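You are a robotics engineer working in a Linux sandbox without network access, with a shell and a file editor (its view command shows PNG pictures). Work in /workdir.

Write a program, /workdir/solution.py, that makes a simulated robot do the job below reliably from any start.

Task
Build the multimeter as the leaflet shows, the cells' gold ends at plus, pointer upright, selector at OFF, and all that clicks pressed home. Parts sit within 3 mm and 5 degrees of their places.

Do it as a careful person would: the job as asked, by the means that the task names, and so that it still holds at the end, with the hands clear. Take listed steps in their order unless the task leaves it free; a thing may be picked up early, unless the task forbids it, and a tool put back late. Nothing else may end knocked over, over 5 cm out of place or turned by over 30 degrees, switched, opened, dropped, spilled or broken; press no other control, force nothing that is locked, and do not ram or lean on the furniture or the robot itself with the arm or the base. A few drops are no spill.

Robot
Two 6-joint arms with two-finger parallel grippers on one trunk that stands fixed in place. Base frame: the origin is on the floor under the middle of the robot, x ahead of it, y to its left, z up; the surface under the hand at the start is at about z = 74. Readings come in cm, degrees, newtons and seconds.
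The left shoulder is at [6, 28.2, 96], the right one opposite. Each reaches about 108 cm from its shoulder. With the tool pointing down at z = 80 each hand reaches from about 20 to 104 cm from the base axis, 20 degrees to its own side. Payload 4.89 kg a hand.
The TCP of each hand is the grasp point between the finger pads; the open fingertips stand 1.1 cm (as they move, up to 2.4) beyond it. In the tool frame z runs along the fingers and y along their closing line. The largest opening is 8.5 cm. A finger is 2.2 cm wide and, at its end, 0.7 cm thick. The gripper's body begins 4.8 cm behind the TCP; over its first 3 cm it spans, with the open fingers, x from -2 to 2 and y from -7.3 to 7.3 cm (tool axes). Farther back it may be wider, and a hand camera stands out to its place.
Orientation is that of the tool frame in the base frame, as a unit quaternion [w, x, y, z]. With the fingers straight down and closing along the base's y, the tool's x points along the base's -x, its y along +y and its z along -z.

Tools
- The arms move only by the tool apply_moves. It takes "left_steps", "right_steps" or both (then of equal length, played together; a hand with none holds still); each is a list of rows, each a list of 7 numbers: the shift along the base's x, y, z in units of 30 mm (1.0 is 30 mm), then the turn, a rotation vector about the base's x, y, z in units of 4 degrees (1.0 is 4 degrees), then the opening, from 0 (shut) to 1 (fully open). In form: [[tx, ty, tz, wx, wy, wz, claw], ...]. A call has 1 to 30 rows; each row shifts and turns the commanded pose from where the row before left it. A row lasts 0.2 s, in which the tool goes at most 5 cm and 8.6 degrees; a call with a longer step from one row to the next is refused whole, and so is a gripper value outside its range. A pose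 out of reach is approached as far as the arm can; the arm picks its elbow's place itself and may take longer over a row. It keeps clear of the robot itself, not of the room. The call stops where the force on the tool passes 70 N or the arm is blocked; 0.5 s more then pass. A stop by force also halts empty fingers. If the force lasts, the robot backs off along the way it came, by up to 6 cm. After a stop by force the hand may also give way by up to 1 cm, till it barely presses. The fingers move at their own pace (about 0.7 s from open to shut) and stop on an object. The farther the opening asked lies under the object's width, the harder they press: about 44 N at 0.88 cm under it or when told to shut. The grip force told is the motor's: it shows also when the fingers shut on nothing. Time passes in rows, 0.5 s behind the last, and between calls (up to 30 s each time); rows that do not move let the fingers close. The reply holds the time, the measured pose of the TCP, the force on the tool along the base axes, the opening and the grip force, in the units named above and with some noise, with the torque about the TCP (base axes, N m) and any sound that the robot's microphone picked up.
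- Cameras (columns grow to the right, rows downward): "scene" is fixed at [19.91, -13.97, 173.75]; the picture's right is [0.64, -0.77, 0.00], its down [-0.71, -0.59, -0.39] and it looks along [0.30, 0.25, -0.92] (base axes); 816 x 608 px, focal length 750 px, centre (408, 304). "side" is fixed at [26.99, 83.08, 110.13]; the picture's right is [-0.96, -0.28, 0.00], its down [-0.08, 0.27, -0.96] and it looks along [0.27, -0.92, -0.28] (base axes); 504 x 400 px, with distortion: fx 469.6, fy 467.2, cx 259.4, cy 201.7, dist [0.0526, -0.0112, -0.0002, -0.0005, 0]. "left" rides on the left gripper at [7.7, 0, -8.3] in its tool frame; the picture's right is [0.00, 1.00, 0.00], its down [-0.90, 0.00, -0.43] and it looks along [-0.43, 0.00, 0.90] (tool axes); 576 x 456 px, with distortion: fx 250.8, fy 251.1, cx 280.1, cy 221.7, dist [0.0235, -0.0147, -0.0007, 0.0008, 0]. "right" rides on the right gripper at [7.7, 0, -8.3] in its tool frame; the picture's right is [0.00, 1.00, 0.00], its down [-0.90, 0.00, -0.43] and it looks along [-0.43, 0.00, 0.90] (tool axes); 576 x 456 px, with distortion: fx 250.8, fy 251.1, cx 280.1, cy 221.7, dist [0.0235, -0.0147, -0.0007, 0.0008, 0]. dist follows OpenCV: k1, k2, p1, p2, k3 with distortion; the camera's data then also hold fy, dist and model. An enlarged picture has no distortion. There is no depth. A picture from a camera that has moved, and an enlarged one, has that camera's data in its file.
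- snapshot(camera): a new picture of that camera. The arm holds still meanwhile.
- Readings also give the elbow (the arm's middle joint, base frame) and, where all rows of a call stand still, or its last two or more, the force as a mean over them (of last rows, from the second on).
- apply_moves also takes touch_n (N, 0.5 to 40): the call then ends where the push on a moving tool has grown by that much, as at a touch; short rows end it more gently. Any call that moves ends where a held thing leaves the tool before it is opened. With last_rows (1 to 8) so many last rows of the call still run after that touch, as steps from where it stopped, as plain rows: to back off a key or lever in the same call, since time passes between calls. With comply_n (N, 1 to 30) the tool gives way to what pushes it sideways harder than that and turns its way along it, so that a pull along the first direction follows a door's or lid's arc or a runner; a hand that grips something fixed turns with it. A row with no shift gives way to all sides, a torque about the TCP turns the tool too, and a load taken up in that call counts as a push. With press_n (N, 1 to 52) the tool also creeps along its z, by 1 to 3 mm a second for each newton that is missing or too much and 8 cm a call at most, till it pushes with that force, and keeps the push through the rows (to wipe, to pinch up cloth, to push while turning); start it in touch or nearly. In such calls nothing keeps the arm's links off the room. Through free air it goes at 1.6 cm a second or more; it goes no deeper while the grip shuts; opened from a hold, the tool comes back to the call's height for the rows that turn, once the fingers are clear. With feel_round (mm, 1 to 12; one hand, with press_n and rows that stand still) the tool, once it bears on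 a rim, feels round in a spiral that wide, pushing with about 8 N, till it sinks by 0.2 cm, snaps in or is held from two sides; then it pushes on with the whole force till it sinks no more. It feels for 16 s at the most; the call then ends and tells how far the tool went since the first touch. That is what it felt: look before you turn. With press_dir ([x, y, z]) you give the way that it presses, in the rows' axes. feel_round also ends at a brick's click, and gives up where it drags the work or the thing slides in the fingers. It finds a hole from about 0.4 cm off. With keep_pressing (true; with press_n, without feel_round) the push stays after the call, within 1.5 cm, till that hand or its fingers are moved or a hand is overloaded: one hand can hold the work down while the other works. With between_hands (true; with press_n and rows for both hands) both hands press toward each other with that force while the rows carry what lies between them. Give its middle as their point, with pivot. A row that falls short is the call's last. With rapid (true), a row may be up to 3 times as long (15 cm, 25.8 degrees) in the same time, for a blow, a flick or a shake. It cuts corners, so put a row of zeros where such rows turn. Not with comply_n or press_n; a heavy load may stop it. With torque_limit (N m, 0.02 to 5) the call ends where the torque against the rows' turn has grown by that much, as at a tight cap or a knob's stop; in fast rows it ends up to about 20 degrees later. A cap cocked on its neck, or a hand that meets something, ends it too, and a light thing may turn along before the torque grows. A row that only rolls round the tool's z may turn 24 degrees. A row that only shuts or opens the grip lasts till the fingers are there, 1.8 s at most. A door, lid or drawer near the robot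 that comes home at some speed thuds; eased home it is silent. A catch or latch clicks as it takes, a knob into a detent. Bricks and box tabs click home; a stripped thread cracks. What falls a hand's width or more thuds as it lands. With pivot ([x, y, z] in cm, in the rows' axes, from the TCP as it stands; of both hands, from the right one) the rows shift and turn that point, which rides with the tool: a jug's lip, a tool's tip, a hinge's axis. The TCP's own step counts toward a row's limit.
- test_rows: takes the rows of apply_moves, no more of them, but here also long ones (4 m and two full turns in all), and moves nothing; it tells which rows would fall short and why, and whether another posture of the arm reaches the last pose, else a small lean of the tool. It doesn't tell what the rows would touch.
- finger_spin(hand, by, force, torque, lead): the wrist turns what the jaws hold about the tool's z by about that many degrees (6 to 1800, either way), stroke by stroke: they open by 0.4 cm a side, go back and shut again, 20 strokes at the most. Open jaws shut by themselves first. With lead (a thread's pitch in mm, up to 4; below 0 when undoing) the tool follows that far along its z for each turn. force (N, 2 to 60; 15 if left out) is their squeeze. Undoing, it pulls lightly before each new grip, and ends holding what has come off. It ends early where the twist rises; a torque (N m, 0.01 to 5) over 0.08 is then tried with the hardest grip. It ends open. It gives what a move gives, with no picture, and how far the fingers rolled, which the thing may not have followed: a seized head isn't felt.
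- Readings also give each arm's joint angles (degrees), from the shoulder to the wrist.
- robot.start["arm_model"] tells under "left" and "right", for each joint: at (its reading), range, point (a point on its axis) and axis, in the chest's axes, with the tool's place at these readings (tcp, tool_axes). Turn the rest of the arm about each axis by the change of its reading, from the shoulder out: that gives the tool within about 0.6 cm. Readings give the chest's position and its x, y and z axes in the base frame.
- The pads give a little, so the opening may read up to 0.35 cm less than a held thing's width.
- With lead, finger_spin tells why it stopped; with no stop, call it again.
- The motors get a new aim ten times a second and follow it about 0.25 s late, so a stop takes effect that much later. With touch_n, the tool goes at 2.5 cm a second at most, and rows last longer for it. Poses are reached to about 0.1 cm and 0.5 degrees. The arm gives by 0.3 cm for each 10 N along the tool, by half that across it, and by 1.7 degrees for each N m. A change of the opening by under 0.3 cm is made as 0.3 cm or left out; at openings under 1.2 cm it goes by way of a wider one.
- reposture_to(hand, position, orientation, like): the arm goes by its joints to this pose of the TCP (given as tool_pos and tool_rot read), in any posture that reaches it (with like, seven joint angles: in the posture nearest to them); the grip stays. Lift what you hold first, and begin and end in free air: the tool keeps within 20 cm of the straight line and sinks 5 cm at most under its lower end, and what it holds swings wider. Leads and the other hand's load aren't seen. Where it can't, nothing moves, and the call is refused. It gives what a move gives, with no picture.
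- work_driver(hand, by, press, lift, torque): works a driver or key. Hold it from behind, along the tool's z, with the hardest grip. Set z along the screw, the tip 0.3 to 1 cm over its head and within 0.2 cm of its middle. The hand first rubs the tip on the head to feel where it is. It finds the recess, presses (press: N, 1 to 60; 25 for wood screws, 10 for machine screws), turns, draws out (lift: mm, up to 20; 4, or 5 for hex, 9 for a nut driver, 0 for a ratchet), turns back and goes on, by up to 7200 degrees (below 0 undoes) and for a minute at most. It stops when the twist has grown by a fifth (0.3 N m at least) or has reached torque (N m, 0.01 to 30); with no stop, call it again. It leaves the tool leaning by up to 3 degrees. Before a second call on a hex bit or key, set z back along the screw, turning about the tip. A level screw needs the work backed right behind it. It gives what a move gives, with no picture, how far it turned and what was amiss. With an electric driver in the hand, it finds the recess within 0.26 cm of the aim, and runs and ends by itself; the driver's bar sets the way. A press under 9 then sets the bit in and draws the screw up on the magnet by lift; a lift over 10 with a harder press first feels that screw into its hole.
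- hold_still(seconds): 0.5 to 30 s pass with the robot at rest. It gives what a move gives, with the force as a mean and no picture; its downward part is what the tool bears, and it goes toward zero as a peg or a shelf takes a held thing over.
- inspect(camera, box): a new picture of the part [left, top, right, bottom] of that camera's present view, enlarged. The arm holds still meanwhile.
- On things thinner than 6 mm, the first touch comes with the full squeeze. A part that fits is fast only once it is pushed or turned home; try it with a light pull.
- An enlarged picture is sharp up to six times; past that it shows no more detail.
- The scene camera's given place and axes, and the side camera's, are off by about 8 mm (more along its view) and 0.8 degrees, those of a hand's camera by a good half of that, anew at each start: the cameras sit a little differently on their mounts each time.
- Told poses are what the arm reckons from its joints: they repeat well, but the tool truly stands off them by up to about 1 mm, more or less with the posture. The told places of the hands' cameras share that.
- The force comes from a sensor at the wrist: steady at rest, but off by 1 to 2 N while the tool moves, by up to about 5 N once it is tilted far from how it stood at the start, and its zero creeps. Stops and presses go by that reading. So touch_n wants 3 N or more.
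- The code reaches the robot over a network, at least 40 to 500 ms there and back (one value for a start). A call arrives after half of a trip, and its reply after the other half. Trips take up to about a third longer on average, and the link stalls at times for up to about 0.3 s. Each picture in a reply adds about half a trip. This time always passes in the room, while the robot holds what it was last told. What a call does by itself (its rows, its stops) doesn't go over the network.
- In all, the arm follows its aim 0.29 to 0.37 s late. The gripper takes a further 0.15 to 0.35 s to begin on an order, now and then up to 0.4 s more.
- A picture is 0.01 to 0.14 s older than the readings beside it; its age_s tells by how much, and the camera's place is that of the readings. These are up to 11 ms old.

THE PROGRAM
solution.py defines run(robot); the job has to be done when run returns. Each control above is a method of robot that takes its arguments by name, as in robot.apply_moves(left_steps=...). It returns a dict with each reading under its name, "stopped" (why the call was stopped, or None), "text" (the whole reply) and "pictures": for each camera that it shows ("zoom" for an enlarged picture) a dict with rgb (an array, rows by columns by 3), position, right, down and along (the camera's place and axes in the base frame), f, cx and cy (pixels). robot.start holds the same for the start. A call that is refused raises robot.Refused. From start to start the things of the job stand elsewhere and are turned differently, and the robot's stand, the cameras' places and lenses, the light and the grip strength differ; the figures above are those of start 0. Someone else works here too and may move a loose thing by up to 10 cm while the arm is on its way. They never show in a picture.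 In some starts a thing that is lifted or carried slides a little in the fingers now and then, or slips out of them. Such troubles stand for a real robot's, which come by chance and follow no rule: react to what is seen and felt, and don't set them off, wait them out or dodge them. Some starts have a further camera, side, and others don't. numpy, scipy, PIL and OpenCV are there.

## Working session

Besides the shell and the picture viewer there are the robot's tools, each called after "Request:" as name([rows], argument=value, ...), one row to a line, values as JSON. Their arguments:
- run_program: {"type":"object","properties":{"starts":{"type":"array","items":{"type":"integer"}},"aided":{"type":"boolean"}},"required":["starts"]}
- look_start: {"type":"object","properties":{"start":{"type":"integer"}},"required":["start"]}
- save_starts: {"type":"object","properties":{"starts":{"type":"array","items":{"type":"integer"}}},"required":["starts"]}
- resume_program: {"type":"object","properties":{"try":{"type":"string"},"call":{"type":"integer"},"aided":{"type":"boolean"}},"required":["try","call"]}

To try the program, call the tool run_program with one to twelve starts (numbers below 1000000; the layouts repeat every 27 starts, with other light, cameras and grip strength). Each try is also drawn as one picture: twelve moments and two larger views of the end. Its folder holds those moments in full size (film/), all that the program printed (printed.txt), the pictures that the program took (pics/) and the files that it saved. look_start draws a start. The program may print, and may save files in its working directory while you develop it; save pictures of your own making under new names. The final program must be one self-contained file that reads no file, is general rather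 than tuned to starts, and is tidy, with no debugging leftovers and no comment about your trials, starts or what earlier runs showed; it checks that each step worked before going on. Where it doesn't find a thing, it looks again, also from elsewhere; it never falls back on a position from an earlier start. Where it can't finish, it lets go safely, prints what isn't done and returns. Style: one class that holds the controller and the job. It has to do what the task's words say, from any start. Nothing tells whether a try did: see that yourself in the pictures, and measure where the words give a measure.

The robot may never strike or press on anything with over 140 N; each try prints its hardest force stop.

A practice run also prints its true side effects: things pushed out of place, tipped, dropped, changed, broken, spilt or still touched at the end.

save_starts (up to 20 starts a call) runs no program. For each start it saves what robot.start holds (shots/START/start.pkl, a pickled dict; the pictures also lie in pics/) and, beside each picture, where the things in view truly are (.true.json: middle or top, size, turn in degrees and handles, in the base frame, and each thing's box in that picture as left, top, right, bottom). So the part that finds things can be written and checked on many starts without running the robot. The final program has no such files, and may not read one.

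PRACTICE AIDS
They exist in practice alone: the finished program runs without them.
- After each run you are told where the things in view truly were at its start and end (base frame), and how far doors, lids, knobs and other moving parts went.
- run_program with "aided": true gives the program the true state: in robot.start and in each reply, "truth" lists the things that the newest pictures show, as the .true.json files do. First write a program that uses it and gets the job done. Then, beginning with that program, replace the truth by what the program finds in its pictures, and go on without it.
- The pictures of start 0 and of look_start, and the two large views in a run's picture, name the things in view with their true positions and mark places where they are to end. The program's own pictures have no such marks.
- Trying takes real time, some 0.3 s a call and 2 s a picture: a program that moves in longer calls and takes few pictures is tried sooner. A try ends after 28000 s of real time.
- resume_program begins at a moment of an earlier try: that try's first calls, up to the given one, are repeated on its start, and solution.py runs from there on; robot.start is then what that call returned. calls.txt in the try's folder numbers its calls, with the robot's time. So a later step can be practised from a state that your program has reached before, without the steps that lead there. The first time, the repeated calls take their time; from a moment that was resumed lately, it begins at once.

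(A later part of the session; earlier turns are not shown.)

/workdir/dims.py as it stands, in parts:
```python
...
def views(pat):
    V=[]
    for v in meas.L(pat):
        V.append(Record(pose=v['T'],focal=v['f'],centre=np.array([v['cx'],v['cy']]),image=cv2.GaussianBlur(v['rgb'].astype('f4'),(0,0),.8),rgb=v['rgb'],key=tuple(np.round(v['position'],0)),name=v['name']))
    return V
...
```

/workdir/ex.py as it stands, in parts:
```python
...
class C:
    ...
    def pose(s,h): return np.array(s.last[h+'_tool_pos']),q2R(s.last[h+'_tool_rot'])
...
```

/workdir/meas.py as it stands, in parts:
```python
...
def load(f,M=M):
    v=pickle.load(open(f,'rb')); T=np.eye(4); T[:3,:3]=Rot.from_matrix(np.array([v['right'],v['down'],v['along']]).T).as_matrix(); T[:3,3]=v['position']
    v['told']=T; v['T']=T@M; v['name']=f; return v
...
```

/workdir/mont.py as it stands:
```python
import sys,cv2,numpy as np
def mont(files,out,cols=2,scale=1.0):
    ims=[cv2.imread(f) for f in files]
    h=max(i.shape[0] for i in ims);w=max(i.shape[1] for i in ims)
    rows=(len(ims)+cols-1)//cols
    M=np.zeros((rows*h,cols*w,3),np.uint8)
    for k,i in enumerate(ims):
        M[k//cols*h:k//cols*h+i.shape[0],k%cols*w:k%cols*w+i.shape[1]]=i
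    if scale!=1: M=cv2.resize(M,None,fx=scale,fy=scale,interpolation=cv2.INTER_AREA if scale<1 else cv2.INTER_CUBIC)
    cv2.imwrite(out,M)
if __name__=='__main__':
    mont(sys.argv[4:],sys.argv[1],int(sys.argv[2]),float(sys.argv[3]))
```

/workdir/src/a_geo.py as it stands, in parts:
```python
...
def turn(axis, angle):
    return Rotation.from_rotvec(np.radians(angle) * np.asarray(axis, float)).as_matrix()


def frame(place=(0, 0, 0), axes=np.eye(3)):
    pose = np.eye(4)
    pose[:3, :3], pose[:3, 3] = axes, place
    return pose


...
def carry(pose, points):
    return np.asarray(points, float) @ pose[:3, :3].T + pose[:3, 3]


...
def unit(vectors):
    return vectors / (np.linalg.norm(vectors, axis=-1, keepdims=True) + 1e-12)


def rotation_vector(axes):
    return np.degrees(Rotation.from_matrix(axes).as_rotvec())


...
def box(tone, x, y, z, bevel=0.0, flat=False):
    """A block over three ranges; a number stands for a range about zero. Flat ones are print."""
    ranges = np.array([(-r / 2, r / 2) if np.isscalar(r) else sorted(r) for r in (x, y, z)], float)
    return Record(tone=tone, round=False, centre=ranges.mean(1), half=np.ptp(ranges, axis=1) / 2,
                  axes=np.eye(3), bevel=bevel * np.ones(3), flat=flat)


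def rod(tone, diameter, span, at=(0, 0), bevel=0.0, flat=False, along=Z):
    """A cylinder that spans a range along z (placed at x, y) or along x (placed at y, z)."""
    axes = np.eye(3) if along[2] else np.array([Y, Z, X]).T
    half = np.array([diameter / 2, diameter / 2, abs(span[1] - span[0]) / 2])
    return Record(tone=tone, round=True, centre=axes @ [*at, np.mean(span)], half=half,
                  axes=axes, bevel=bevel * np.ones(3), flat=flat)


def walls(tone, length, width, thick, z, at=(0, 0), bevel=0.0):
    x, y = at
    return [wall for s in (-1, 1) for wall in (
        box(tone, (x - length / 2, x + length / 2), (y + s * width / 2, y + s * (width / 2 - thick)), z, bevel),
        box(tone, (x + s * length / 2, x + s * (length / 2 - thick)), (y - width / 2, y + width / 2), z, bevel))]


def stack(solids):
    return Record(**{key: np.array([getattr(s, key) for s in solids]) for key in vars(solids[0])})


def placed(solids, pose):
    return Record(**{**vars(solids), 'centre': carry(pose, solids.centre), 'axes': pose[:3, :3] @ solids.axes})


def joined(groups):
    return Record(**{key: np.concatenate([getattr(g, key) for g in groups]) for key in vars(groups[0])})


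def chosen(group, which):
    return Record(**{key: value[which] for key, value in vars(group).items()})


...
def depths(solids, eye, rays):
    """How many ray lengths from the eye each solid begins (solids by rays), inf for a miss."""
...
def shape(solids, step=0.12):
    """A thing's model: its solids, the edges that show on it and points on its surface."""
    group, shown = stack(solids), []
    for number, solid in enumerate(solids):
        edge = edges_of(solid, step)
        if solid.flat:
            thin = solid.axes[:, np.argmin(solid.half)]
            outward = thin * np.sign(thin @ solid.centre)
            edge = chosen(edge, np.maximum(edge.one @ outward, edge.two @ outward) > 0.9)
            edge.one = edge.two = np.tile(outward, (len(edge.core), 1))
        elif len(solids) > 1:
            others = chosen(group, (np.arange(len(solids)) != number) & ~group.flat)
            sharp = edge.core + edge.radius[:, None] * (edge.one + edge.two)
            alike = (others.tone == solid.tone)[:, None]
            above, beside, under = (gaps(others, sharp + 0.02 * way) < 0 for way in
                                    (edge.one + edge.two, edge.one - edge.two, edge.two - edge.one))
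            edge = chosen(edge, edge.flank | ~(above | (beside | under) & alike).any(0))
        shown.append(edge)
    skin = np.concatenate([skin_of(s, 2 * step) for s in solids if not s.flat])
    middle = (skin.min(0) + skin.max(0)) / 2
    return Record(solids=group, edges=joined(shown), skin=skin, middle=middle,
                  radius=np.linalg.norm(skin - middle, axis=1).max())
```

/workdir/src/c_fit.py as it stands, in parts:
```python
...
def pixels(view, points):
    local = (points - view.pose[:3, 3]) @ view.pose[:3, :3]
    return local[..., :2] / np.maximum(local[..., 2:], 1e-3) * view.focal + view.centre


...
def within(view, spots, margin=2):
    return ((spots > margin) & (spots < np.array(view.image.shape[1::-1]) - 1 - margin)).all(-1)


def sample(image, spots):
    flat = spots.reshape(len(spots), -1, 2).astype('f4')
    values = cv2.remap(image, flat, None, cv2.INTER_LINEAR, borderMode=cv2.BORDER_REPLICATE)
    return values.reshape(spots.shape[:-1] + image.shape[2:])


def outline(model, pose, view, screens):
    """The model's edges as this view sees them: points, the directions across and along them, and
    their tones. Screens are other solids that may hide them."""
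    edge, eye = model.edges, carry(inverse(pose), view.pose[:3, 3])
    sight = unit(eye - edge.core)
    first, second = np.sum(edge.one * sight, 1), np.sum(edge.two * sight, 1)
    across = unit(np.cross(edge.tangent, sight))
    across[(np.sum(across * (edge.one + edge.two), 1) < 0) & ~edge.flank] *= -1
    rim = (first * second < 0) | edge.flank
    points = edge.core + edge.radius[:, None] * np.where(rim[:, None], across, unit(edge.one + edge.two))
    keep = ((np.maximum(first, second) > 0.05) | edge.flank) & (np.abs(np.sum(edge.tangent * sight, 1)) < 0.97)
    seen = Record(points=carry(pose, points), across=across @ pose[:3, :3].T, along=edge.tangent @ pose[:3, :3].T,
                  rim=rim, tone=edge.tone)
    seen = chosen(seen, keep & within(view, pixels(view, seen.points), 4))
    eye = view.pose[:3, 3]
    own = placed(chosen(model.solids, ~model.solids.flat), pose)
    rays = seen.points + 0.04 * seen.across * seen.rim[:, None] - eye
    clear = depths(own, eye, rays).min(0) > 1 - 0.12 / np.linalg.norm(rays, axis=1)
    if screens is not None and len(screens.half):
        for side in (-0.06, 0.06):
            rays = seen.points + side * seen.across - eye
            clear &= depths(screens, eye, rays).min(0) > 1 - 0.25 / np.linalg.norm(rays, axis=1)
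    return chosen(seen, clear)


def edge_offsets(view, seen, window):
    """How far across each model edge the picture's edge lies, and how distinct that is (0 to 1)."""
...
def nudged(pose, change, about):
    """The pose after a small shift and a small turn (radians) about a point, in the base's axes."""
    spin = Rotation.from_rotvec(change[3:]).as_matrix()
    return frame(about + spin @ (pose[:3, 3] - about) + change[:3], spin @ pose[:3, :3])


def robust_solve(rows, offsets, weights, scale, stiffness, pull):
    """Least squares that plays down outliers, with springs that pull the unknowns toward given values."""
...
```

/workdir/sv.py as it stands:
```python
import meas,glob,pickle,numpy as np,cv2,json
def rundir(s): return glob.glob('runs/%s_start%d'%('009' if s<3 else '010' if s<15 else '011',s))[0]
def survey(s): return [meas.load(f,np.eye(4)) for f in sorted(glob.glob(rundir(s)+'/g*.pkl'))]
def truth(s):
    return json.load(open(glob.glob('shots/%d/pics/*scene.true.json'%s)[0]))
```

View /workdir/v/a.png

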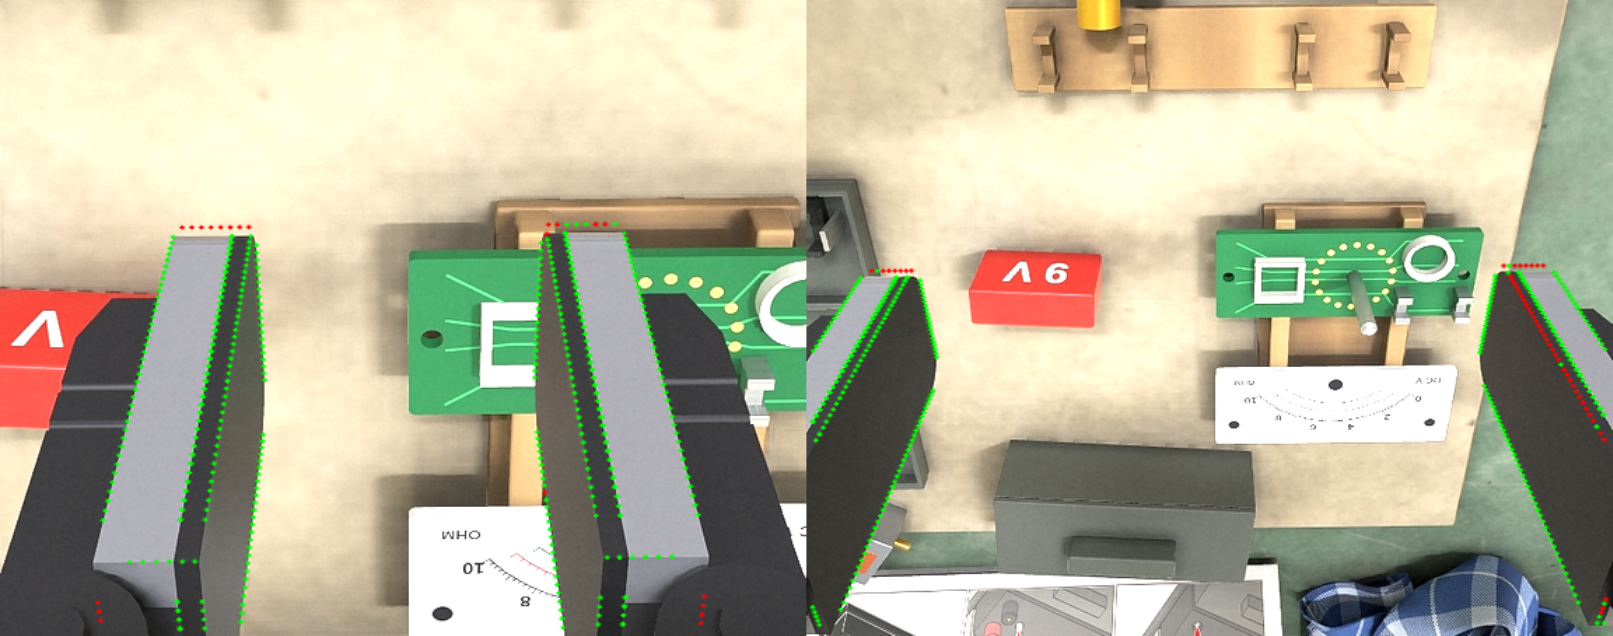

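```bash
cd /workdir && cat > src/b_kit.py <<'E'


# ---------------------------------------------------------------- the kit and the bench

MAT, TABLE, WOOD, RED, BLUE, GOLD, ORANGE, GREEN, WHITE, STEEL, GREY, SLATE, DARK, BLACK = range(14)
PAIR = (-1, 1)


def around(middle, width):
    return middle - width / 2, middle + width / 2


def disc(tone, diameter, z, at=(0, 0)):
    return rod(tone, diameter, around(z, 0.01), at, flat=True)


def cradle(tone, x, y, gap, width, bed, top):
    """A U-shaped holder for something that lies along x."""
    return [box(tone, around(x, 0.42), around(y, gap), (0.1, bed), 0.03)] + [
        box(tone, around(x, 0.6), (y + s * gap / 2, y + s * width / 2), (0.1, top), 0.04) for s in PAIR]


def case_solids():
    solids = [box(DARK, 12.3, 17.0, (0.05, 0.4))] + walls(DARK, 12.4, 17.1, 0.2, (0.05, 1.03))
    solids += walls(DARK, 5.4, 2.28, 0.24, (0.1, 1.03), (0, -4.5)) + walls(DARK, 4.16, 2.56, 0.24, (0.1, 0.94), (0, 4.6))
    solids += [box(STEEL, around(x, 0.2), around(-6.85, 0.89), (0.1, 1.92)) for x in (-5.39, 0, 5.39)]
    for s in PAIR:
        solids += [box(DARK, 12.1, around(2.76 * s, 0.28), (0.1, 0.93))]
        for at, shoulder, top in (((4.7 * s, 0), 1.19, 1.92), ((4.4 * s, 6.6), 2.18, 2.83)):
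            solids += [rod(DARK, 0.8, (0.1, shoulder), at, 0.02), rod(DARK, 0.4, (0.1, top), at, 0.14)]
        for x in (0.8, 4.6):
            solids += cradle(DARK, s * x, -6.85, 1.54, 2.1, 0.66, 1.6)
    return solids


def board_solids():
    solids = [box(GREEN, 10.4, 4.2, (0, 0.3), 0.02), rod(STEEL, 0.6, (0.1, 3.28), (-0.3, 0), 0.15),
              rod(WHITE, 1.93, (0.1, 0.7), (-3.1, -1.0)), disc(GREEN, 1.45, 0.7, (-3.1, -1.0))]
    solids += walls(WHITE, 1.93, 1.93, 0.24, (0.1, 0.7), (2.7, 0))
    solids += [disc(GOLD, 0.26, 0.3, (1.55 * np.sin(a) - 0.3, 1.55 * np.cos(a))) for a in np.radians(range(0, 360, 20))]
    return solids + [part for x in (-4.65, -2.25) for part in cradle(STEEL, x, 1.2, 0.71, 1.3, 0.69, 1.04)]


def bench_solids():
    """The mat with its wooden holders, and the tray, peg board and spools beside it."""
    solids = [box(MAT, 66, (-19.5, 13.5), (-0.9, 0), 0.15), box(WOOD, around(-25.5, 6.5), (-7.4, 5.3), (-0.1, 0.33)),
              box(WOOD, (-28.1, -12.95), around(-14, 3.14), (-0.1, 0.35)),
              box(WOOD, (10.3, 27.55), around(-15.5, 2.74), (-0.1, 0.35)),
              box(WOOD, (35.7, 56), (-9.7, -1.9), (-0.9, -0.45))]
    solids += walls(WOOD, 20.3, 22, 0.45, (-0.9, 2.65), (45.85, 9.1))
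    for s in PAIR:
        solids += [box(WOOD, around(2.5 * s - 25.5, 0.8), (-7.2, 5.2), (0.1, 1.28), 0.08),
                   rod(WOOD, 1.8, (0.1, 1.2), (23.5 + 2.5 * s, -15.5)), rod(WOOD, 1.6, (-0.8, 3.3), (42.9 + 3.9 * s, -6.3)),
                   rod(ORANGE, 5.1, (-0.9, -0.65), (41.9 + 3.9 * s, -16.1)), rod(STEEL, 4.3, (-0.8, 3.6), (41.9 + 3.9 * s, -16.1)),
                   rod(ORANGE, 5.1, (3.5, 3.8), (41.9 + 3.9 * s, -16.1))]
        solids += cradle(WOOD, 15.05 + 1.2 * s, -15.5, 0.72, 1.26, 0.8, 1.15)
        for x in (-25, -16):
            solids += cradle(WOOD, x + 1.6 * s, -14, 1.52, 2.08, 0.89, 1.64)
    return solids


def jack_solids(tone):
    return [rod(tone, 1.4, (0.7, 1.9), bevel=0.08), rod(GOLD, 0.77, (0, 1.0), bevel=0.12), disc(BLACK, 0.42, 1.9)]


SHAPES = dict(
    case=shape(case_solids(), 0.25),
    cell=shape([rod(BLUE, 1.45, (-2.5, 1.0), bevel=0.03), rod(GOLD, 1.45, (1.0, 2.38), bevel=0.03),
                rod(STEEL, 0.56, (2.0, 2.5), bevel=0.03)]),
    movement=shape([box(GREY, 3.6, 1.98, (0, 1.6), 0.08), rod(GOLD, 0.4, (1.0, 2.68), (0, -0.4), 0.1)]
                   + [box(ORANGE, 1.78, around(0.99 * s, 0.01), (0.42, 1.2), flat=True) for s in PAIR]),
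    battery=shape([box(RED, 4.8, 1.7, (0, 2.6), 0.1)], 0.15),
    board=shape(board_solids(), 0.15),
    trimmer=shape([box(BLUE, 1.4, 1.4, (0, 1.3), 0.06), rod(STEEL, 0.6, (1.0, 2.98), bevel=0.14)], 0.1),
    buzzer=shape([rod(BLACK, 1.4, (0, 1.4), bevel=0.08), disc(STEEL, 0.25, 1.4)], 0.1),
    fuse=shape([rod(WHITE, 0.56, (-1.5, 1.5))] + [rod(STEEL, 0.6, (s, 1.58 * s), bevel=0.03) for s in PAIR], 0.1),
    rotor=shape([rod(WHITE, 2.46, (0, 1.2))] + [disc(BLACK, 0.65, z) for z in (-0.001, 1.2)]),
    scale=shape([box(WHITE, 10.4, 4.4, (0, 0.25), 0.02), disc(BLACK, 0.64, 0.25, (0, -1.4))]
                + [disc(BLACK, 0.5, 0.25, (4.4 * s, 1.0)) for s in PAIR], 0.15),
    pointer=shape([rod(RED, 1.3, (0, 0.9), bevel=0.03), box(RED, 0.15, (0, 3.3), (0.16, 0.29))], 0.1),
    panel=shape([box(BLACK, 11.7, 5.2, (0, 3.2), 0.03), disc(RED, 1.92, 3.2, (4.6, 1.3)), disc(BLACK, 1.92, 3.2, (4.6, -1.3))]
                + [disc(BLACK, 0.72, 3.2, (x, 0)) for x in (-0.3, 2.7)], 0.2),
    window=shape(walls(GREY, 11.7, 5.2, 0.24, (0, 4.38), bevel=0.02) + [box(GREY, 11.2, 4.7, around(4.2, 0.01), flat=True)], 0.25),
    cover=shape([box(DARK, 11.7, 5.2, (0, 3.2), 0.03), box(DARK, 4.7, 1.2, (1.0, 4.3), 0.08)], 0.2),
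    red_jack=shape(jack_solids(RED), 0.1),
    black_jack=shape(jack_solids(BLACK), 0.1),
    wheel=shape([rod(GOLD, 1.7, (0, 1.4), bevel=0.1), disc(BLACK, 0.65, -0.001)], 0.1),
    selector=shape([rod(SLATE, 3.4, (0, 1.1), bevel=0.08), box(SLATE, 0.9, 3.15, (0.5, 2.12), 0.08),
                    box(WHITE, 0.21, (0.3, 1.5), around(2.12, 0.01), flat=True)]),
    bench=shape(bench_solids(), 0.5))


# ---------------------------------------------------------------- the gripper

FULL_WIDTH = 8.53
CAMERA = np.array([7.7, 0, -8.3])


def tip_reach(width):
    """How far the fingertips stand beyond the TCP at this opening."""
    return np.sqrt(5.749 ** 2 - (width / 2 - 0.57) ** 2) - 3.35


def pad_solids(width):
    tip = tip_reach(width)
    return [box(tone, 2.2, (s * (width / 2 + a), s * (width / 2 + b)), (tip - 3.75, tip), (0, 0.5, 0))
            for s in PAIR for tone, a, b in ((BLACK, 0, 0.155), (GREY, 0.155, 0.655))]


def gripper_solids(width):
    tip, inner = tip_reach(width), width / 2
    solids = pad_solids(width)
    for s in PAIR:
        solids += [box(BLACK, 1.6, (s * (inner + 0.6), s * (inner + 1.3)), (tip - 4.5, tip - 0.6)),
                   box(BLACK, 2.8, (s * (inner + 0.4), s * (inner + 2.6)), (tip - 6.0, tip - 3.4))]
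    return solids + [box(BLACK, 4, 2 * (4.9 + 0.28 * width), (-8.5, -4.6)), rod(BLACK, 8.4, (-24, -6.5)),
                     box(BLACK, (-5.6, 0), 4, (-12.5, -8.3))]
E
cat >> src/c_fit.py <<'E'


def slide(view, seen, reach):
    """The shift across the line of sight that lays these edges best on the picture's edges."""
    spots = pixels(view, seen.points)
    normals = unit(pixels(view, seen.points + 0.01 * seen.across) - spots)
    depth = np.median((seen.points - view.pose[:3, 3]) @ view.pose[:3, 2])
    radius = reach * view.focal / depth
    step = max(1.5, radius / 20)
    image = np.log(cv2.GaussianBlur(view.image, (0, 0), 0.6 * step) + 25)
    line = np.arange(-radius, radius + step, step)
    shifts = np.stack(np.meshgrid(line, line), -1).reshape(-1, 1, 2)
    few = slice(None, None, 1 + len(spots) // 250)
    ahead, behind = (sample(image, spots[few] + s * step * normals[few] + shifts) for s in PAIR)
    merit = np.minimum(np.linalg.norm(ahead - behind, axis=2), 0.5).mean(1)
    merit *= 1 - 0.1 * np.sum(shifts[:, 0] ** 2, 1) / radius ** 2
    return view.pose[:3, :2] @ shifts[merit.argmax(), 0] * depth / view.focal


def body(model, pose, give=(5, 60), axes=np.eye(3)):
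    """A model to be fitted. Give tells how far it may be off, in cm and degrees along the given axes."""
    shift, spin = (np.ones(3) * amount for amount in give)
    stiffness = np.zeros((6, 6))
    stiffness[:3, :3] = axes / shift ** 2 @ axes.T
    stiffness[3:, 3:] = axes / np.radians(spin) ** 2 @ axes.T
    return Record(model=model, pose=pose, expected=pose, stiffness=stiffness, match=0.0, count=0)


def rig(views, give=(0.001, 0.001)):
    """Views whose cameras are off by the same unknown amount. Each may carry fixed bodies as marks."""
    return Record(views=[Record(**vars(view)) for view in views], offset=np.eye(4),
                  stiffness=np.diag(np.repeat([give[0], np.radians(give[1])], 3) ** -2.0))


def adjust(bodies, rigs, windows, screens=None):
    """Fits bodies and cameras together to the edges in the pictures, in ever narrower windows.
    Each body's match is then the share of its edges that the pictures show where they should be."""
    size = 6 * (len(bodies) + len(rigs))
    for window in windows:
        rows, offsets, weights, hits = [np.zeros((0, size))], [[]], [[]], [[[]] for _ in bodies]
        middles = [carry(b.pose, b.model.middle) for b in bodies]
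        solids = [placed(chosen(b.model.solids, ~b.model.solids.flat), b.pose) for b in bodies]
        for r, cameras in enumerate(rigs, len(bodies)):
            for view in cameras.views:
                for k, thing in enumerate(bodies + getattr(view, 'marks', [])):
                    others = [s for j, s in enumerate(solids) if j != k] + [view.hand] + [screens] * (screens is not None)
                    seen = outline(thing.model, thing.pose, view, joined(others) if k < len(bodies) else None)
                    if len(seen.points) < 3:
                        continue
                    offset, distinct, pixel = edge_offsets(view, seen, window)
                    row = np.zeros((len(offset), size))
                    lever = np.cross(seen.points - view.pose[:3, 3], seen.across)
                    row[:, 6 * r:6 * r + 6] = -np.hstack([seen.across @ view.pose[:3, :3], lever @ view.pose[:3, :3]])
                    if k < len(bodies):
                        row[:, 6 * k:6 * k + 6] = np.hstack([seen.across, np.cross(seen.points - middles[k], seen.across)])
                        hits[k].append(((np.abs(offset) < 0.025 + 0.6 * pixel) & (distinct > 0.1))[seen.rim | seen.print])
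                    rows.append(row)
                    offsets.append(offset)
                    weights.append(distinct * np.where(seen.rim | seen.print, 1, 0.3) / (1 + (pixel / 0.03) ** 2))
        stiffness, pull = np.zeros((size, size)), []
        for k, item in enumerate(bodies + rigs):
            stiffness[6 * k:6 * k + 6, 6 * k:6 * k + 6] = item.stiffness
        for thing, middle in zip(bodies, middles):
            pull += [carry(thing.expected, thing.model.middle) - middle,
                     np.radians(rotation_vector(thing.expected[:3, :3] @ thing.pose[:3, :3].T))]
        for cameras in rigs:
            pull += [-cameras.offset[:3, 3], -np.radians(rotation_vector(cameras.offset[:3, :3]))]
        change = robust_solve(np.vstack(rows), np.concatenate(offsets), np.concatenate(weights), max(window / 3, 0.012),
                              stiffness, np.concatenate(pull)).reshape(-1, 6)
        for thing, middle, step, hit in zip(bodies, middles, change, hits):
            thing.pose, hit = nudged(thing.pose, step, middle), np.concatenate(hit)
            thing.match, thing.count = hit.sum() / (len(hit) + 3), len(hit)
        for cameras, step in zip(rigs, change[len(bodies):]):
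            step = nudged(np.eye(4), step, np.zeros(3))
            cameras.offset = cameras.offset @ step
            for view in cameras.views:
                view.pose = view.pose @ step
E
python3 - <<'E'
s=open('/workdir/src/c_fit.py').read()
s=s.replace("rim=rim, tone=edge.tone)","rim=rim, print=np.sum(edge.one * edge.two, 1) > 0.9, tone=edge.tone)")
open('/workdir/src/c_fit.py','w').write(s)
s=open('/workdir/src/a_geo.py').read()
s=s.replace("np.sign(thin @ solid.centre)","np.sign(thin @ solid.centre)")
open('/workdir/src/a_geo.py','w').write(s)
E
cat > lib.py <<'E'
import glob,pickle,json,time,sys
for f in sorted(glob.glob('/workdir/src/[a-f]_*.py')): exec(compile(open(f).read(),f,'exec'))
np.set_printoptions(precision=3,suppress=True,linewidth=170)
from sv import rundir,truth
def mkview(f,mount=np.eye(4)):
    v=pickle.load(open(f,'rb')); told=frame(v['position'],Rotation.from_matrix(np.array([v['right'],v['down'],v['along']]).T).as_matrix())
    tool=frame(*v['tool']); w=v.get('width') or 8.53
    return Record(pose=told@mount,focal=v['f'],centre=np.array([v['cx'],v['cy']]),image=cv2.GaussianBlur(v['rgb'].astype('f4'),(0,0),.8),rgb=v['rgb'],hand=placed(stack(gripper_solids(w)),tool),tool=tool,width=w)
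def draw(v,items,gain=1.,im=None,screens=None):
    if im is None: im=np.clip(v.image[...,::-1]*gain,0,255).astype('u1').copy()
    for m,T in items:
        s=outline(m,T,v,screens)
        if len(s.points)<3: continue
        o,d,px=edge_offsets(v,s,.04)
        for k,p in enumerate(pixels(v,s.points)): cv2.circle(im,(int(p[0]*8),int(p[1]*8)),6,(0,0,255) if abs(o[k])>.025+.6*px or d[k]<.1 else (0,255,0),-1,cv2.LINE_AA,3)
    return im
def grid(ims,cols,out='/workdir/v/a.png',size=(576,454)):
    ims=[cv2.resize(i,size,interpolation=cv2.INTER_AREA) for i in ims]; ims+=[ims[0]*0]*(-len(ims)%cols); cv2.imwrite(out,np.vstack([np.hstack(ims[i:i+cols]) for i in range(0,len(ims),cols)]))
E
cat > t1.py <<'E'
from lib import *
M={}
for s in range(27):
  for h in('left','right'):
    V=[mkview(rundir(s)+'/f%d_%s.pkl'%(w,h)) for w in (30,100)]
    for v in V: v.marks=[body(shape(pad_solids(v.width),.1),v.tool)]
    v=V[0]; d=slide(v,outline(v.marks[0].model,v.tool,v,None),1.3); first=frame(-d@v.pose[:3,:3])
    for v in V: v.pose=v.pose@first
    r=rig(V,(.5,.7)); adjust([],[r],(.25,.15,.1,.07,.05,.04,.03,.03))
    M[s,h]=first@r.offset; q=[]
    for v in r.views:
        sn=outline(v.marks[0].model,v.tool,v,None); o,dd,px=edge_offsets(v,sn,.04); q+=[np.mean((abs(o)<.02)&(dd>.1)),np.median(abs(o))*10]
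    print(s,h[0],M[s,h][:3,3].round(2),rotation_vector(M[s,h][:3,:3]).round(2),np.round(q,2),end=' | ' if h=='left' else '\n')
pickle.dump(M,open('v/mounts.pkl','wb'))
A=np.array([np.r_[m[:3,3],rotation_vector(m[:3,:3])] for m in M.values()]); print(A.mean(0),A.std(0))
E
time python3 t1.py
```

```text
0 l [-0.11  0.19 -0.  ] [-0.08 -0.05 -0.34] [0.92 0.06 0.72 0.09] | 0 r [ 0.75 -0.15 -0.21] [0.3  0.16 0.18] [0.83 0.13 0.81 0.05]
1 l [-0.23  0.13 -0.11] [-0.67  0.39 -0.92] [0.86 0.1  0.53 0.18] | 1 r [-0.15  0.22  0.47] [-0.1  -0.32 -0.19] [0.92 0.05 0.61 0.05]
2 l [-0.14  0.15 -0.16] [-0.01  0.57 -1.16] [0.36 0.11 0.14 0.17] | 2 r [-0.21 -0.23  0.33] [ 0.19 -0.22  0.01] [0.91 0.01 0.91 0.03]
3 l [ 0.33  0.56 -0.37] [ 0.09  0.64 -0.13] [0.94 0.03 0.86 0.03] | 3 r [-0.1   0.06 -0.23] [ 0.25 -0.26 -0.47] [0.69 0.06 0.71 0.06]
4 l [ 0.04 -0.27  0.08] [0.17 0.31 0.45] [0.65 0.02 0.52 0.03] | 4 r [0.1  0.07 0.29] [ 0.57 -0.11 -0.07] [0.88 0.06 0.92 0.03]
5 l [ 0.2   0.2  -0.36] [-0.27  0.31  0.18] [0.96 0.05 0.94 0.05] | 5 r [0.27 0.35 0.36] [-0.15 -0.69  0.01] [0.95 0.02 0.93 0.03]
6 l [ 0.04  0.27 -0.14] [-0.85  0.17 -0.43] [0.94 0.05 0.91 0.04] | 6 r [ 0.07 -0.15  0.15] [-0.39  0.09  0.25] [0.5  0.09 0.93 0.04]
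7 l [-0.26  0.11 -0.18] [ 0.19 -0.09  0.51] [0.94 0.02 0.83 0.08] | 7 r [-0.06  0.16 -0.09] [-0.32 -0.01 -1.  ] [0.33 0.12 0.51 0.1 ]
8 l [-0.06  0.19  0.09] [0.18 0.44 0.11] [0.95 0.01 0.99 0.03] | 8 r [0.13 0.2  0.42] [0.25 0.4  0.33] [0.9  0.03 0.87 0.03]
9 l [-0.16  0.3  -0.17] [ 0.4  -0.02  0.32] [0.93 0.02 0.77 0.07] | 9 r [ 0.24  0.18 -0.56] [-0.25  0.25 -0.46] [0.92 0.03 0.74 0.07]
10 l [0.17 0.35 0.55] [ 0.13 -0.05  0.32] [0.94 0.05 0.94 0.04] | 10 r [0.28 0.25 0.3 ] [0.52 0.26 0.02] [0.79 0.08 0.77 0.07]
11 l [ 0.33 -0.23 -0.03] [-0.04  0.06  0.52] [0.71 0.05 0.76 0.06] | 11 r [-0.35 -0.3  -0.39] [0.08 0.17 0.07] [0.9  0.02 0.92 0.04]
12 l [0.03 0.03 0.48] [0.18 0.43 0.19] [0.94 0.05 0.89 0.08] | 12 r [ 0.37 -0.39 -0.35] [-0.12  0.67 -0.55] [0.95 0.02 0.86 0.05]
13 l [-0.58  0.11  0.33] [ 0.69 -0.05 -0.67] [0.87 0.07 0.75 0.07] | 13 r [ 0.51 -0.   -0.4 ] [-0.14  0.18 -0.05] [0.94 0.02 0.83 0.07]
14 l [-0.42  0.3  -0.06] [-0.33 -0.14 -0.01] [0.63 0.06 0.61 0.06] | 14 r [0.04 0.07 0.43] [ 0.33 -0.58 -0.17] [0.89 0.04 0.92 0.02]
15 l [ 0.18 -0.2   0.09] [ 0.47  0.49 -0.5 ] [0.94 0.06 0.86 0.04] | 15 r [ 0.12 -0.03 -0.3 ] [ 0.33 -0.36  0.39] [0.88 0.05 0.94 0.03]
16 l [-0.4  -0.19 -0.  ] [-0.67  0.52 -0.38] [0.96 0.04 0.71 0.08] | 16 r [-0.   -0.05  0.09] [-0.05  0.51  0.51] [0.91 0.02 0.92 0.04]
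17 l [ 0.11 -0.25  0.13] [ 0.16  0.42 -0.43] [0.91 0.02 0.93 0.02] | 17 r [-0.49 -0.35 -0.5 ] [-0.15  0.15  0.03] [0.9  0.02 0.9  0.03]
18 l [0.14 0.15 0.07] [ 0.11  0.31 -0.69] [0.93 0.05 0.83 0.09] | 18 r [-0.41  0.16  0.11] [-0.11 -0.27 -0.06] [0.91 0.03 0.86 0.04]
19 l [-0.15 -0.09 -0.41] [-0.31  0.14 -0.06] [0.49 0.07 0.93 0.03] | 19 r [ 0.11  0.37 -0.04] [0.93 0.29 0.29] [0.94 0.08 0.95 0.05]
20 l [-0.35  0.36 -0.29] [-0.04 -0.34  0.47] [0.91 0.03 0.87 0.04] | 20 r [0.08 0.44 0.43] [ 0.2   0.26 -0.21] [0.91 0.02 0.87 0.05]
21 l [-0.08  0.31 -0.32] [-0.08  0.63  0.23] [0.94 0.03 0.95 0.03] | 21 r [-0.53 -0.76  0.23] [-0.03  0.1   0.36] [0.98 0.02 0.93 0.02]
22 l [-0.16  0.49  0.07] [ 0.12 -0.27 -0.64] [0.64 0.04 0.59 0.04] | 22 r [-0.21  0.19  0.01] [ 0.02  0.2  -0.68] [0.31 0.09 0.5  0.09]
23 l [-0.06  0.02 -0.11] [-0.4   0.65  0.01] [0.92 0.04 0.91 0.08] | 23 r [ 0.03 -0.45  0.08] [0.1  0.02 0.23] [0.7  0.04 0.58 0.04]
24 l [-0.16 -0.28  0.5 ] [ 0.21 -0.27 -0.34] [0.95 0.05 0.82 0.04] | 24 r [-0.09  0.27  0.02] [ 0.04 -0.05  0.7 ] [0.6  0.04 0.57 0.09]
25 l [ 0.03 -0.16 -0.28] [-0.41  0.12  0.01] [0.92 0.06 0.86 0.09] | 25 r [ 0.13 -0.05  0.2 ] [ 0.34 -0.42  0.52] [0.9  0.03 0.83 0.04]
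26 l [-0.18 -0.27 -0.39] [-0.16 -0.2  -0.31] [0.7  0.02 0.69 0.03] | 26 r [ 0.3  -0.43 -0.12] [-0.11 -0.16  0.29] [0.79 0.02 0.72 0.03]
[-0.018  0.036 -0.005  0.023  0.1   -0.063] [0.263 0.271 0.288 0.331 0.325 0.425]
real	0m5.578s
user	0m5.586s
sys	0m0.389s
```

```bash
cd /workdir && cat >> src/c_fit.py <<'E'


def agreement(model, pose, views):
    """The mean distinctness of the picture's edges right where the model has its edges."""
    marks = []
    for view in views:
        seen = outline(model, pose, view, None)
        offset, distinct, pixel = edge_offsets(view, seen, 0.04)
        marks.append(distinct * np.exp(-(offset / (0.01 + 0.5 * pixel)) ** 2))
    return np.concatenate(marks).mean()


def mount_from_pads(views):
    """How a hand's camera sits off its told place, from pictures of its own finger pads."""
    best = None
    for depth in np.linspace(-0.9, 0.9, 7):
        pads, first = views[0].marks[0], Record(**{**vars(views[0]), 'pose': views[0].pose @ frame(depth * Z)})
        start = frame(depth * Z - slide(first, outline(pads.model, pads.pose, first, None), 1.2) @ first.pose[:3, :3])
        cameras = rig(views, (0.5, 0.7))
        for view in cameras.views:
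            view.pose = view.pose @ start
        adjust([], [cameras], (0.15, 0.1, 0.07, 0.05, 0.04, 0.03))
        merit = np.mean([agreement(view.marks[0].model, view.marks[0].pose, [view]) for view in cameras.views])
        if best is None or merit > best[0]:
            best = merit, start @ cameras.offset
    return best
E
cat > t1.py <<'E'
from lib import *
M={};o=[]
for s in range(27):
  for h in('left','right'):
    V=[mkview(rundir(s)+'/f%d_%s.pkl'%(w,h)) for w in (30,100)]
    for v in V: v.marks=[body(shape(pad_solids(v.width),.1),v.tool)]
    q,M[s,h]=mount_from_pads(V); o.append(q)
print(np.round(o,2)); print(M[4,'left'][:3,3],rotation_vector(M[4,'left'][:3,:3]))
pickle.dump(M,open('v/mounts.pkl','wb'))
A=np.array([np.r_[m[:3,3],rotation_vector(m[:3,:3])] for m in M.values()]); print(A.mean(0),A.std(0))
# colours
out={}
for s in range(27):
  V=[mkview(f,M[s,'left' if 'left' in f else 'right']) for f in sorted(glob.glob(rundir(s)+'/g*.pkl'))]
  T=truth(s)['things']; b=[x for x in T if x['name']=='range board'][0]; F=frame((*b['centre'][:2],74.9),turn(Z,b['yaw']))@frame((25.5,4.7,0))
  for v in V:
    g=carry(F,np.stack(np.meshgrid(np.arange(-32,32,.7),np.arange(-19,13,.7),[0]),-1).reshape(-1,3)); u=pixels(v,g); u=u[within(v,u)]
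    mat=np.median(sample(v.image,u[:,None])[:,0],0)
    def add(n,P):
        u=pixels(v,np.atleast_2d(P)); ok=within(v,u,8)&(depths(v.hand,v.pose[:3,3],np.atleast_2d(P)-v.pose[:3,3]).min(0)>1)
        for c in sample(v.image,u[:,None])[:,0][ok]: out.setdefault(n,[]).append(c/mat)
    out.setdefault('matraw',[]).append(mat/100); add('mat',g[::37])
    add('table',carry(F,[(x,y,-.9) for x,y in ((-10,-22.5),(10,-22.5),(-35,-10),(-35,5),(34.5,8),(30,-22))]))
    add('wood',carry(F,[(-20.5,-14,.35),(18.5,-15.5,.35),(-25.5,-1,.35),(37,-3,-.4)])); add('spool',carry(F,[(36.5,-16,3.8)]))
    for t in T:
        if t['tilt']>5 and t['name'] in('range selector','switch rotor'): continue
        P=frame(t['centre'],turn(Z,t['yaw'])); n=t['name']
        pts={'meter case':[(2,1,-1),(-2,-1,-1)],'range panel':[(-4,0,1.6),(1,1,1.6)],'battery cover':[(4,0,1),(-4,1,1)],'range board':[(4.2,-1,-1.3),(0,-1.9,-1.3)],'scale plate':[(2,-1.7,.1)],'switch rotor':[(.8,0,.6)],'range selector':[(1.1,0,0),(0,-.5,1)],'block battery':[(0,0,1.2)],'buzzer':[(.3,0,.5)]}.get(n,[(0,0,.2)])
        if n=='zero trimmer' or n=='black jack' or n=='red jack': pts=[(0,0,0)] if t['tilt']<80 else [(-.7 if 'trim' in n else 0,0,.2)]
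        add(n,carry(P,pts))
for n,c in out.items():
    c=np.log(np.array(c)+.03); f=np.c_[c[:,1],c[:,0]-c[:,1],c[:,2]-c[:,1]]; print('%-15s'%n,len(c),*[np.percentile(f[:,k],(4,25,50,75,96)).round(2) for k in range(3)])
E
time python3 t1.py
```

```text
[0.66 0.62 0.56 0.67 0.54 0.8  0.83 0.73 0.88 0.74 0.78 0.85 0.82 0.63 0.7  0.57 0.86 0.79 0.73 0.68 0.81 0.61 0.73 0.81 0.72 0.77 0.65 0.75 0.79 0.78 0.72 0.77 0.7
 0.8  0.84 0.78 0.7  0.73 0.64 0.71 0.76 0.79 0.83 0.87 0.84 0.57 0.74 0.79 0.76 0.74 0.67 0.73 0.85 0.85]
[ 0.037 -0.594  0.783] [0.208 0.347 0.457]
[-0.011  0.037  0.038  0.052  0.081 -0.042] [0.266 0.272 0.444 0.364 0.318 0.397]
matraw          162 [-0.16  0.07  0.2   0.3   0.42] [-0.03  0.05  0.07  0.1   0.14] [-0.23 -0.2  -0.18 -0.15 -0.07]
mat             4342 [-0.82 -0.2   0.03  0.18  0.55] [-0.39 -0.04 -0.02  0.01  0.11] [-0.19 -0.03  0.01  0.03  0.14]
table           193 [-0.53 -0.35 -0.15 -0.06  0.08] [-0.26 -0.24 -0.22 -0.2  -0.14] [-0.03 -0.01  0.01  0.03  0.06]
wood            134 [-0.49 -0.28 -0.12 -0.02  0.04] [0.06 0.11 0.12 0.13 0.15] [-0.17 -0.15 -0.13 -0.08 -0.04]
block battery   50 [-0.95 -0.88 -0.82 -0.74  0.27] [0.57 0.99 1.04 1.07 1.11] [0.01 0.04 0.05 0.06 0.11]
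round cell      61 [-0.5  -0.43 -0.35 -0.25  0.03] [-0.73 -0.67 -0.63 -0.47 -0.33] [0.66 0.78 0.86 0.88 0.92]
range board     83 [-0.21 -0.18 -0.13 -0.09 -0.01] [-0.94 -0.9  -0.83 -0.8  -0.6 ] [-0.29 -0.27 -0.24 -0.22 -0.16]
spool           27 [-3.39 -3.27 -3.06 -0.55 -0.47] [-0.12  0.1   0.61  0.8   1.09] [-0.51 -0.47 -0.12 -0.06  0.03]
switch rotor    22 [0.46 0.53 0.57 0.6  0.84] [-0.09 -0.07 -0.06 -0.04  0.03] [0.03 0.09 0.13 0.14 0.14]
meter fuse      30 [-0.17  0.15  0.2   0.26  0.32] [-0.14 -0.1  -0.09 -0.08 -0.06] [0.13 0.16 0.17 0.18 0.2 ]
zero trimmer    34 [-0.34 -0.24 -0.19 -0.12  0.07] [-0.77 -0.73 -0.71 -0.59 -0.1 ] [0.07 0.72 0.76 0.79 0.81]
range selector  60 [-0.66 -0.2  -0.06 -0.01  0.1 ] [-0.13 -0.12 -0.1  -0.09 -0.08] [0.04 0.09 0.09 0.12 0.13]
zero wheel      31 [0.19 0.29 0.33 0.37 0.44] [0.08 0.1  0.11 0.13 0.16] [-1.39 -1.33 -1.28 -1.22 -0.82]
red jack        32 [-1.   -0.91 -0.85 -0.74 -0.51] [0.88 1.01 1.13 1.2  1.23] [-0.2   0.01  0.03  0.09  0.15]
black jack      31 [-1.33 -1.16 -1.08 -0.97 -0.62] [-0.09 -0.07 -0.04 -0.01  0.04] [-0.09  0.06  0.12  0.16  0.21]
scale plate     27 [0.59 0.64 0.68 0.71 0.76] [-0.1  -0.09 -0.08 -0.06 -0.05] [0.16 0.19 0.2  0.2  0.22]
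battery cover   78 [-0.56 -0.49 -0.41 -0.02  0.06] [-0.13 -0.12 -0.11 -0.07 -0.02] [0.01 0.04 0.09 0.1  0.11]
buzzer          35 [-1.21 -1.09 -1.02 -0.86 -0.45] [-0.11 -0.09 -0.08 -0.07 -0.01] [0.09 0.17 0.2  0.21 0.23]
meter case      55 [-0.19 -0.12 -0.1  -0.04  0.01] [-0.14 -0.08 -0.05 -0.04 -0.03] [-0.01  0.01  0.02  0.03  0.08]
range panel     74 [-0.81 -0.62 -0.56 -0.45 -0.24] [-0.11 -0.08 -0.07 -0.05  0.  ] [-0.01  0.02  0.12  0.14  0.17]
real	0m24.996s
user	0m25.396s
sys	0m1.412s
```

```bash
cd /workdir && python3 mont.py v/a.png 4 0.8 runs/009_start0/g2_left.png runs/009_start1/g3_right.png runs/009_start2/g1_right.png runs/010_start7/g1_left.png runs/010_start9/g0_right.png runs/010_start13/g1_right.png runs/011_start19/g3_right.png runs/011_start22/g0_left.png
```

```text
(no output)
```

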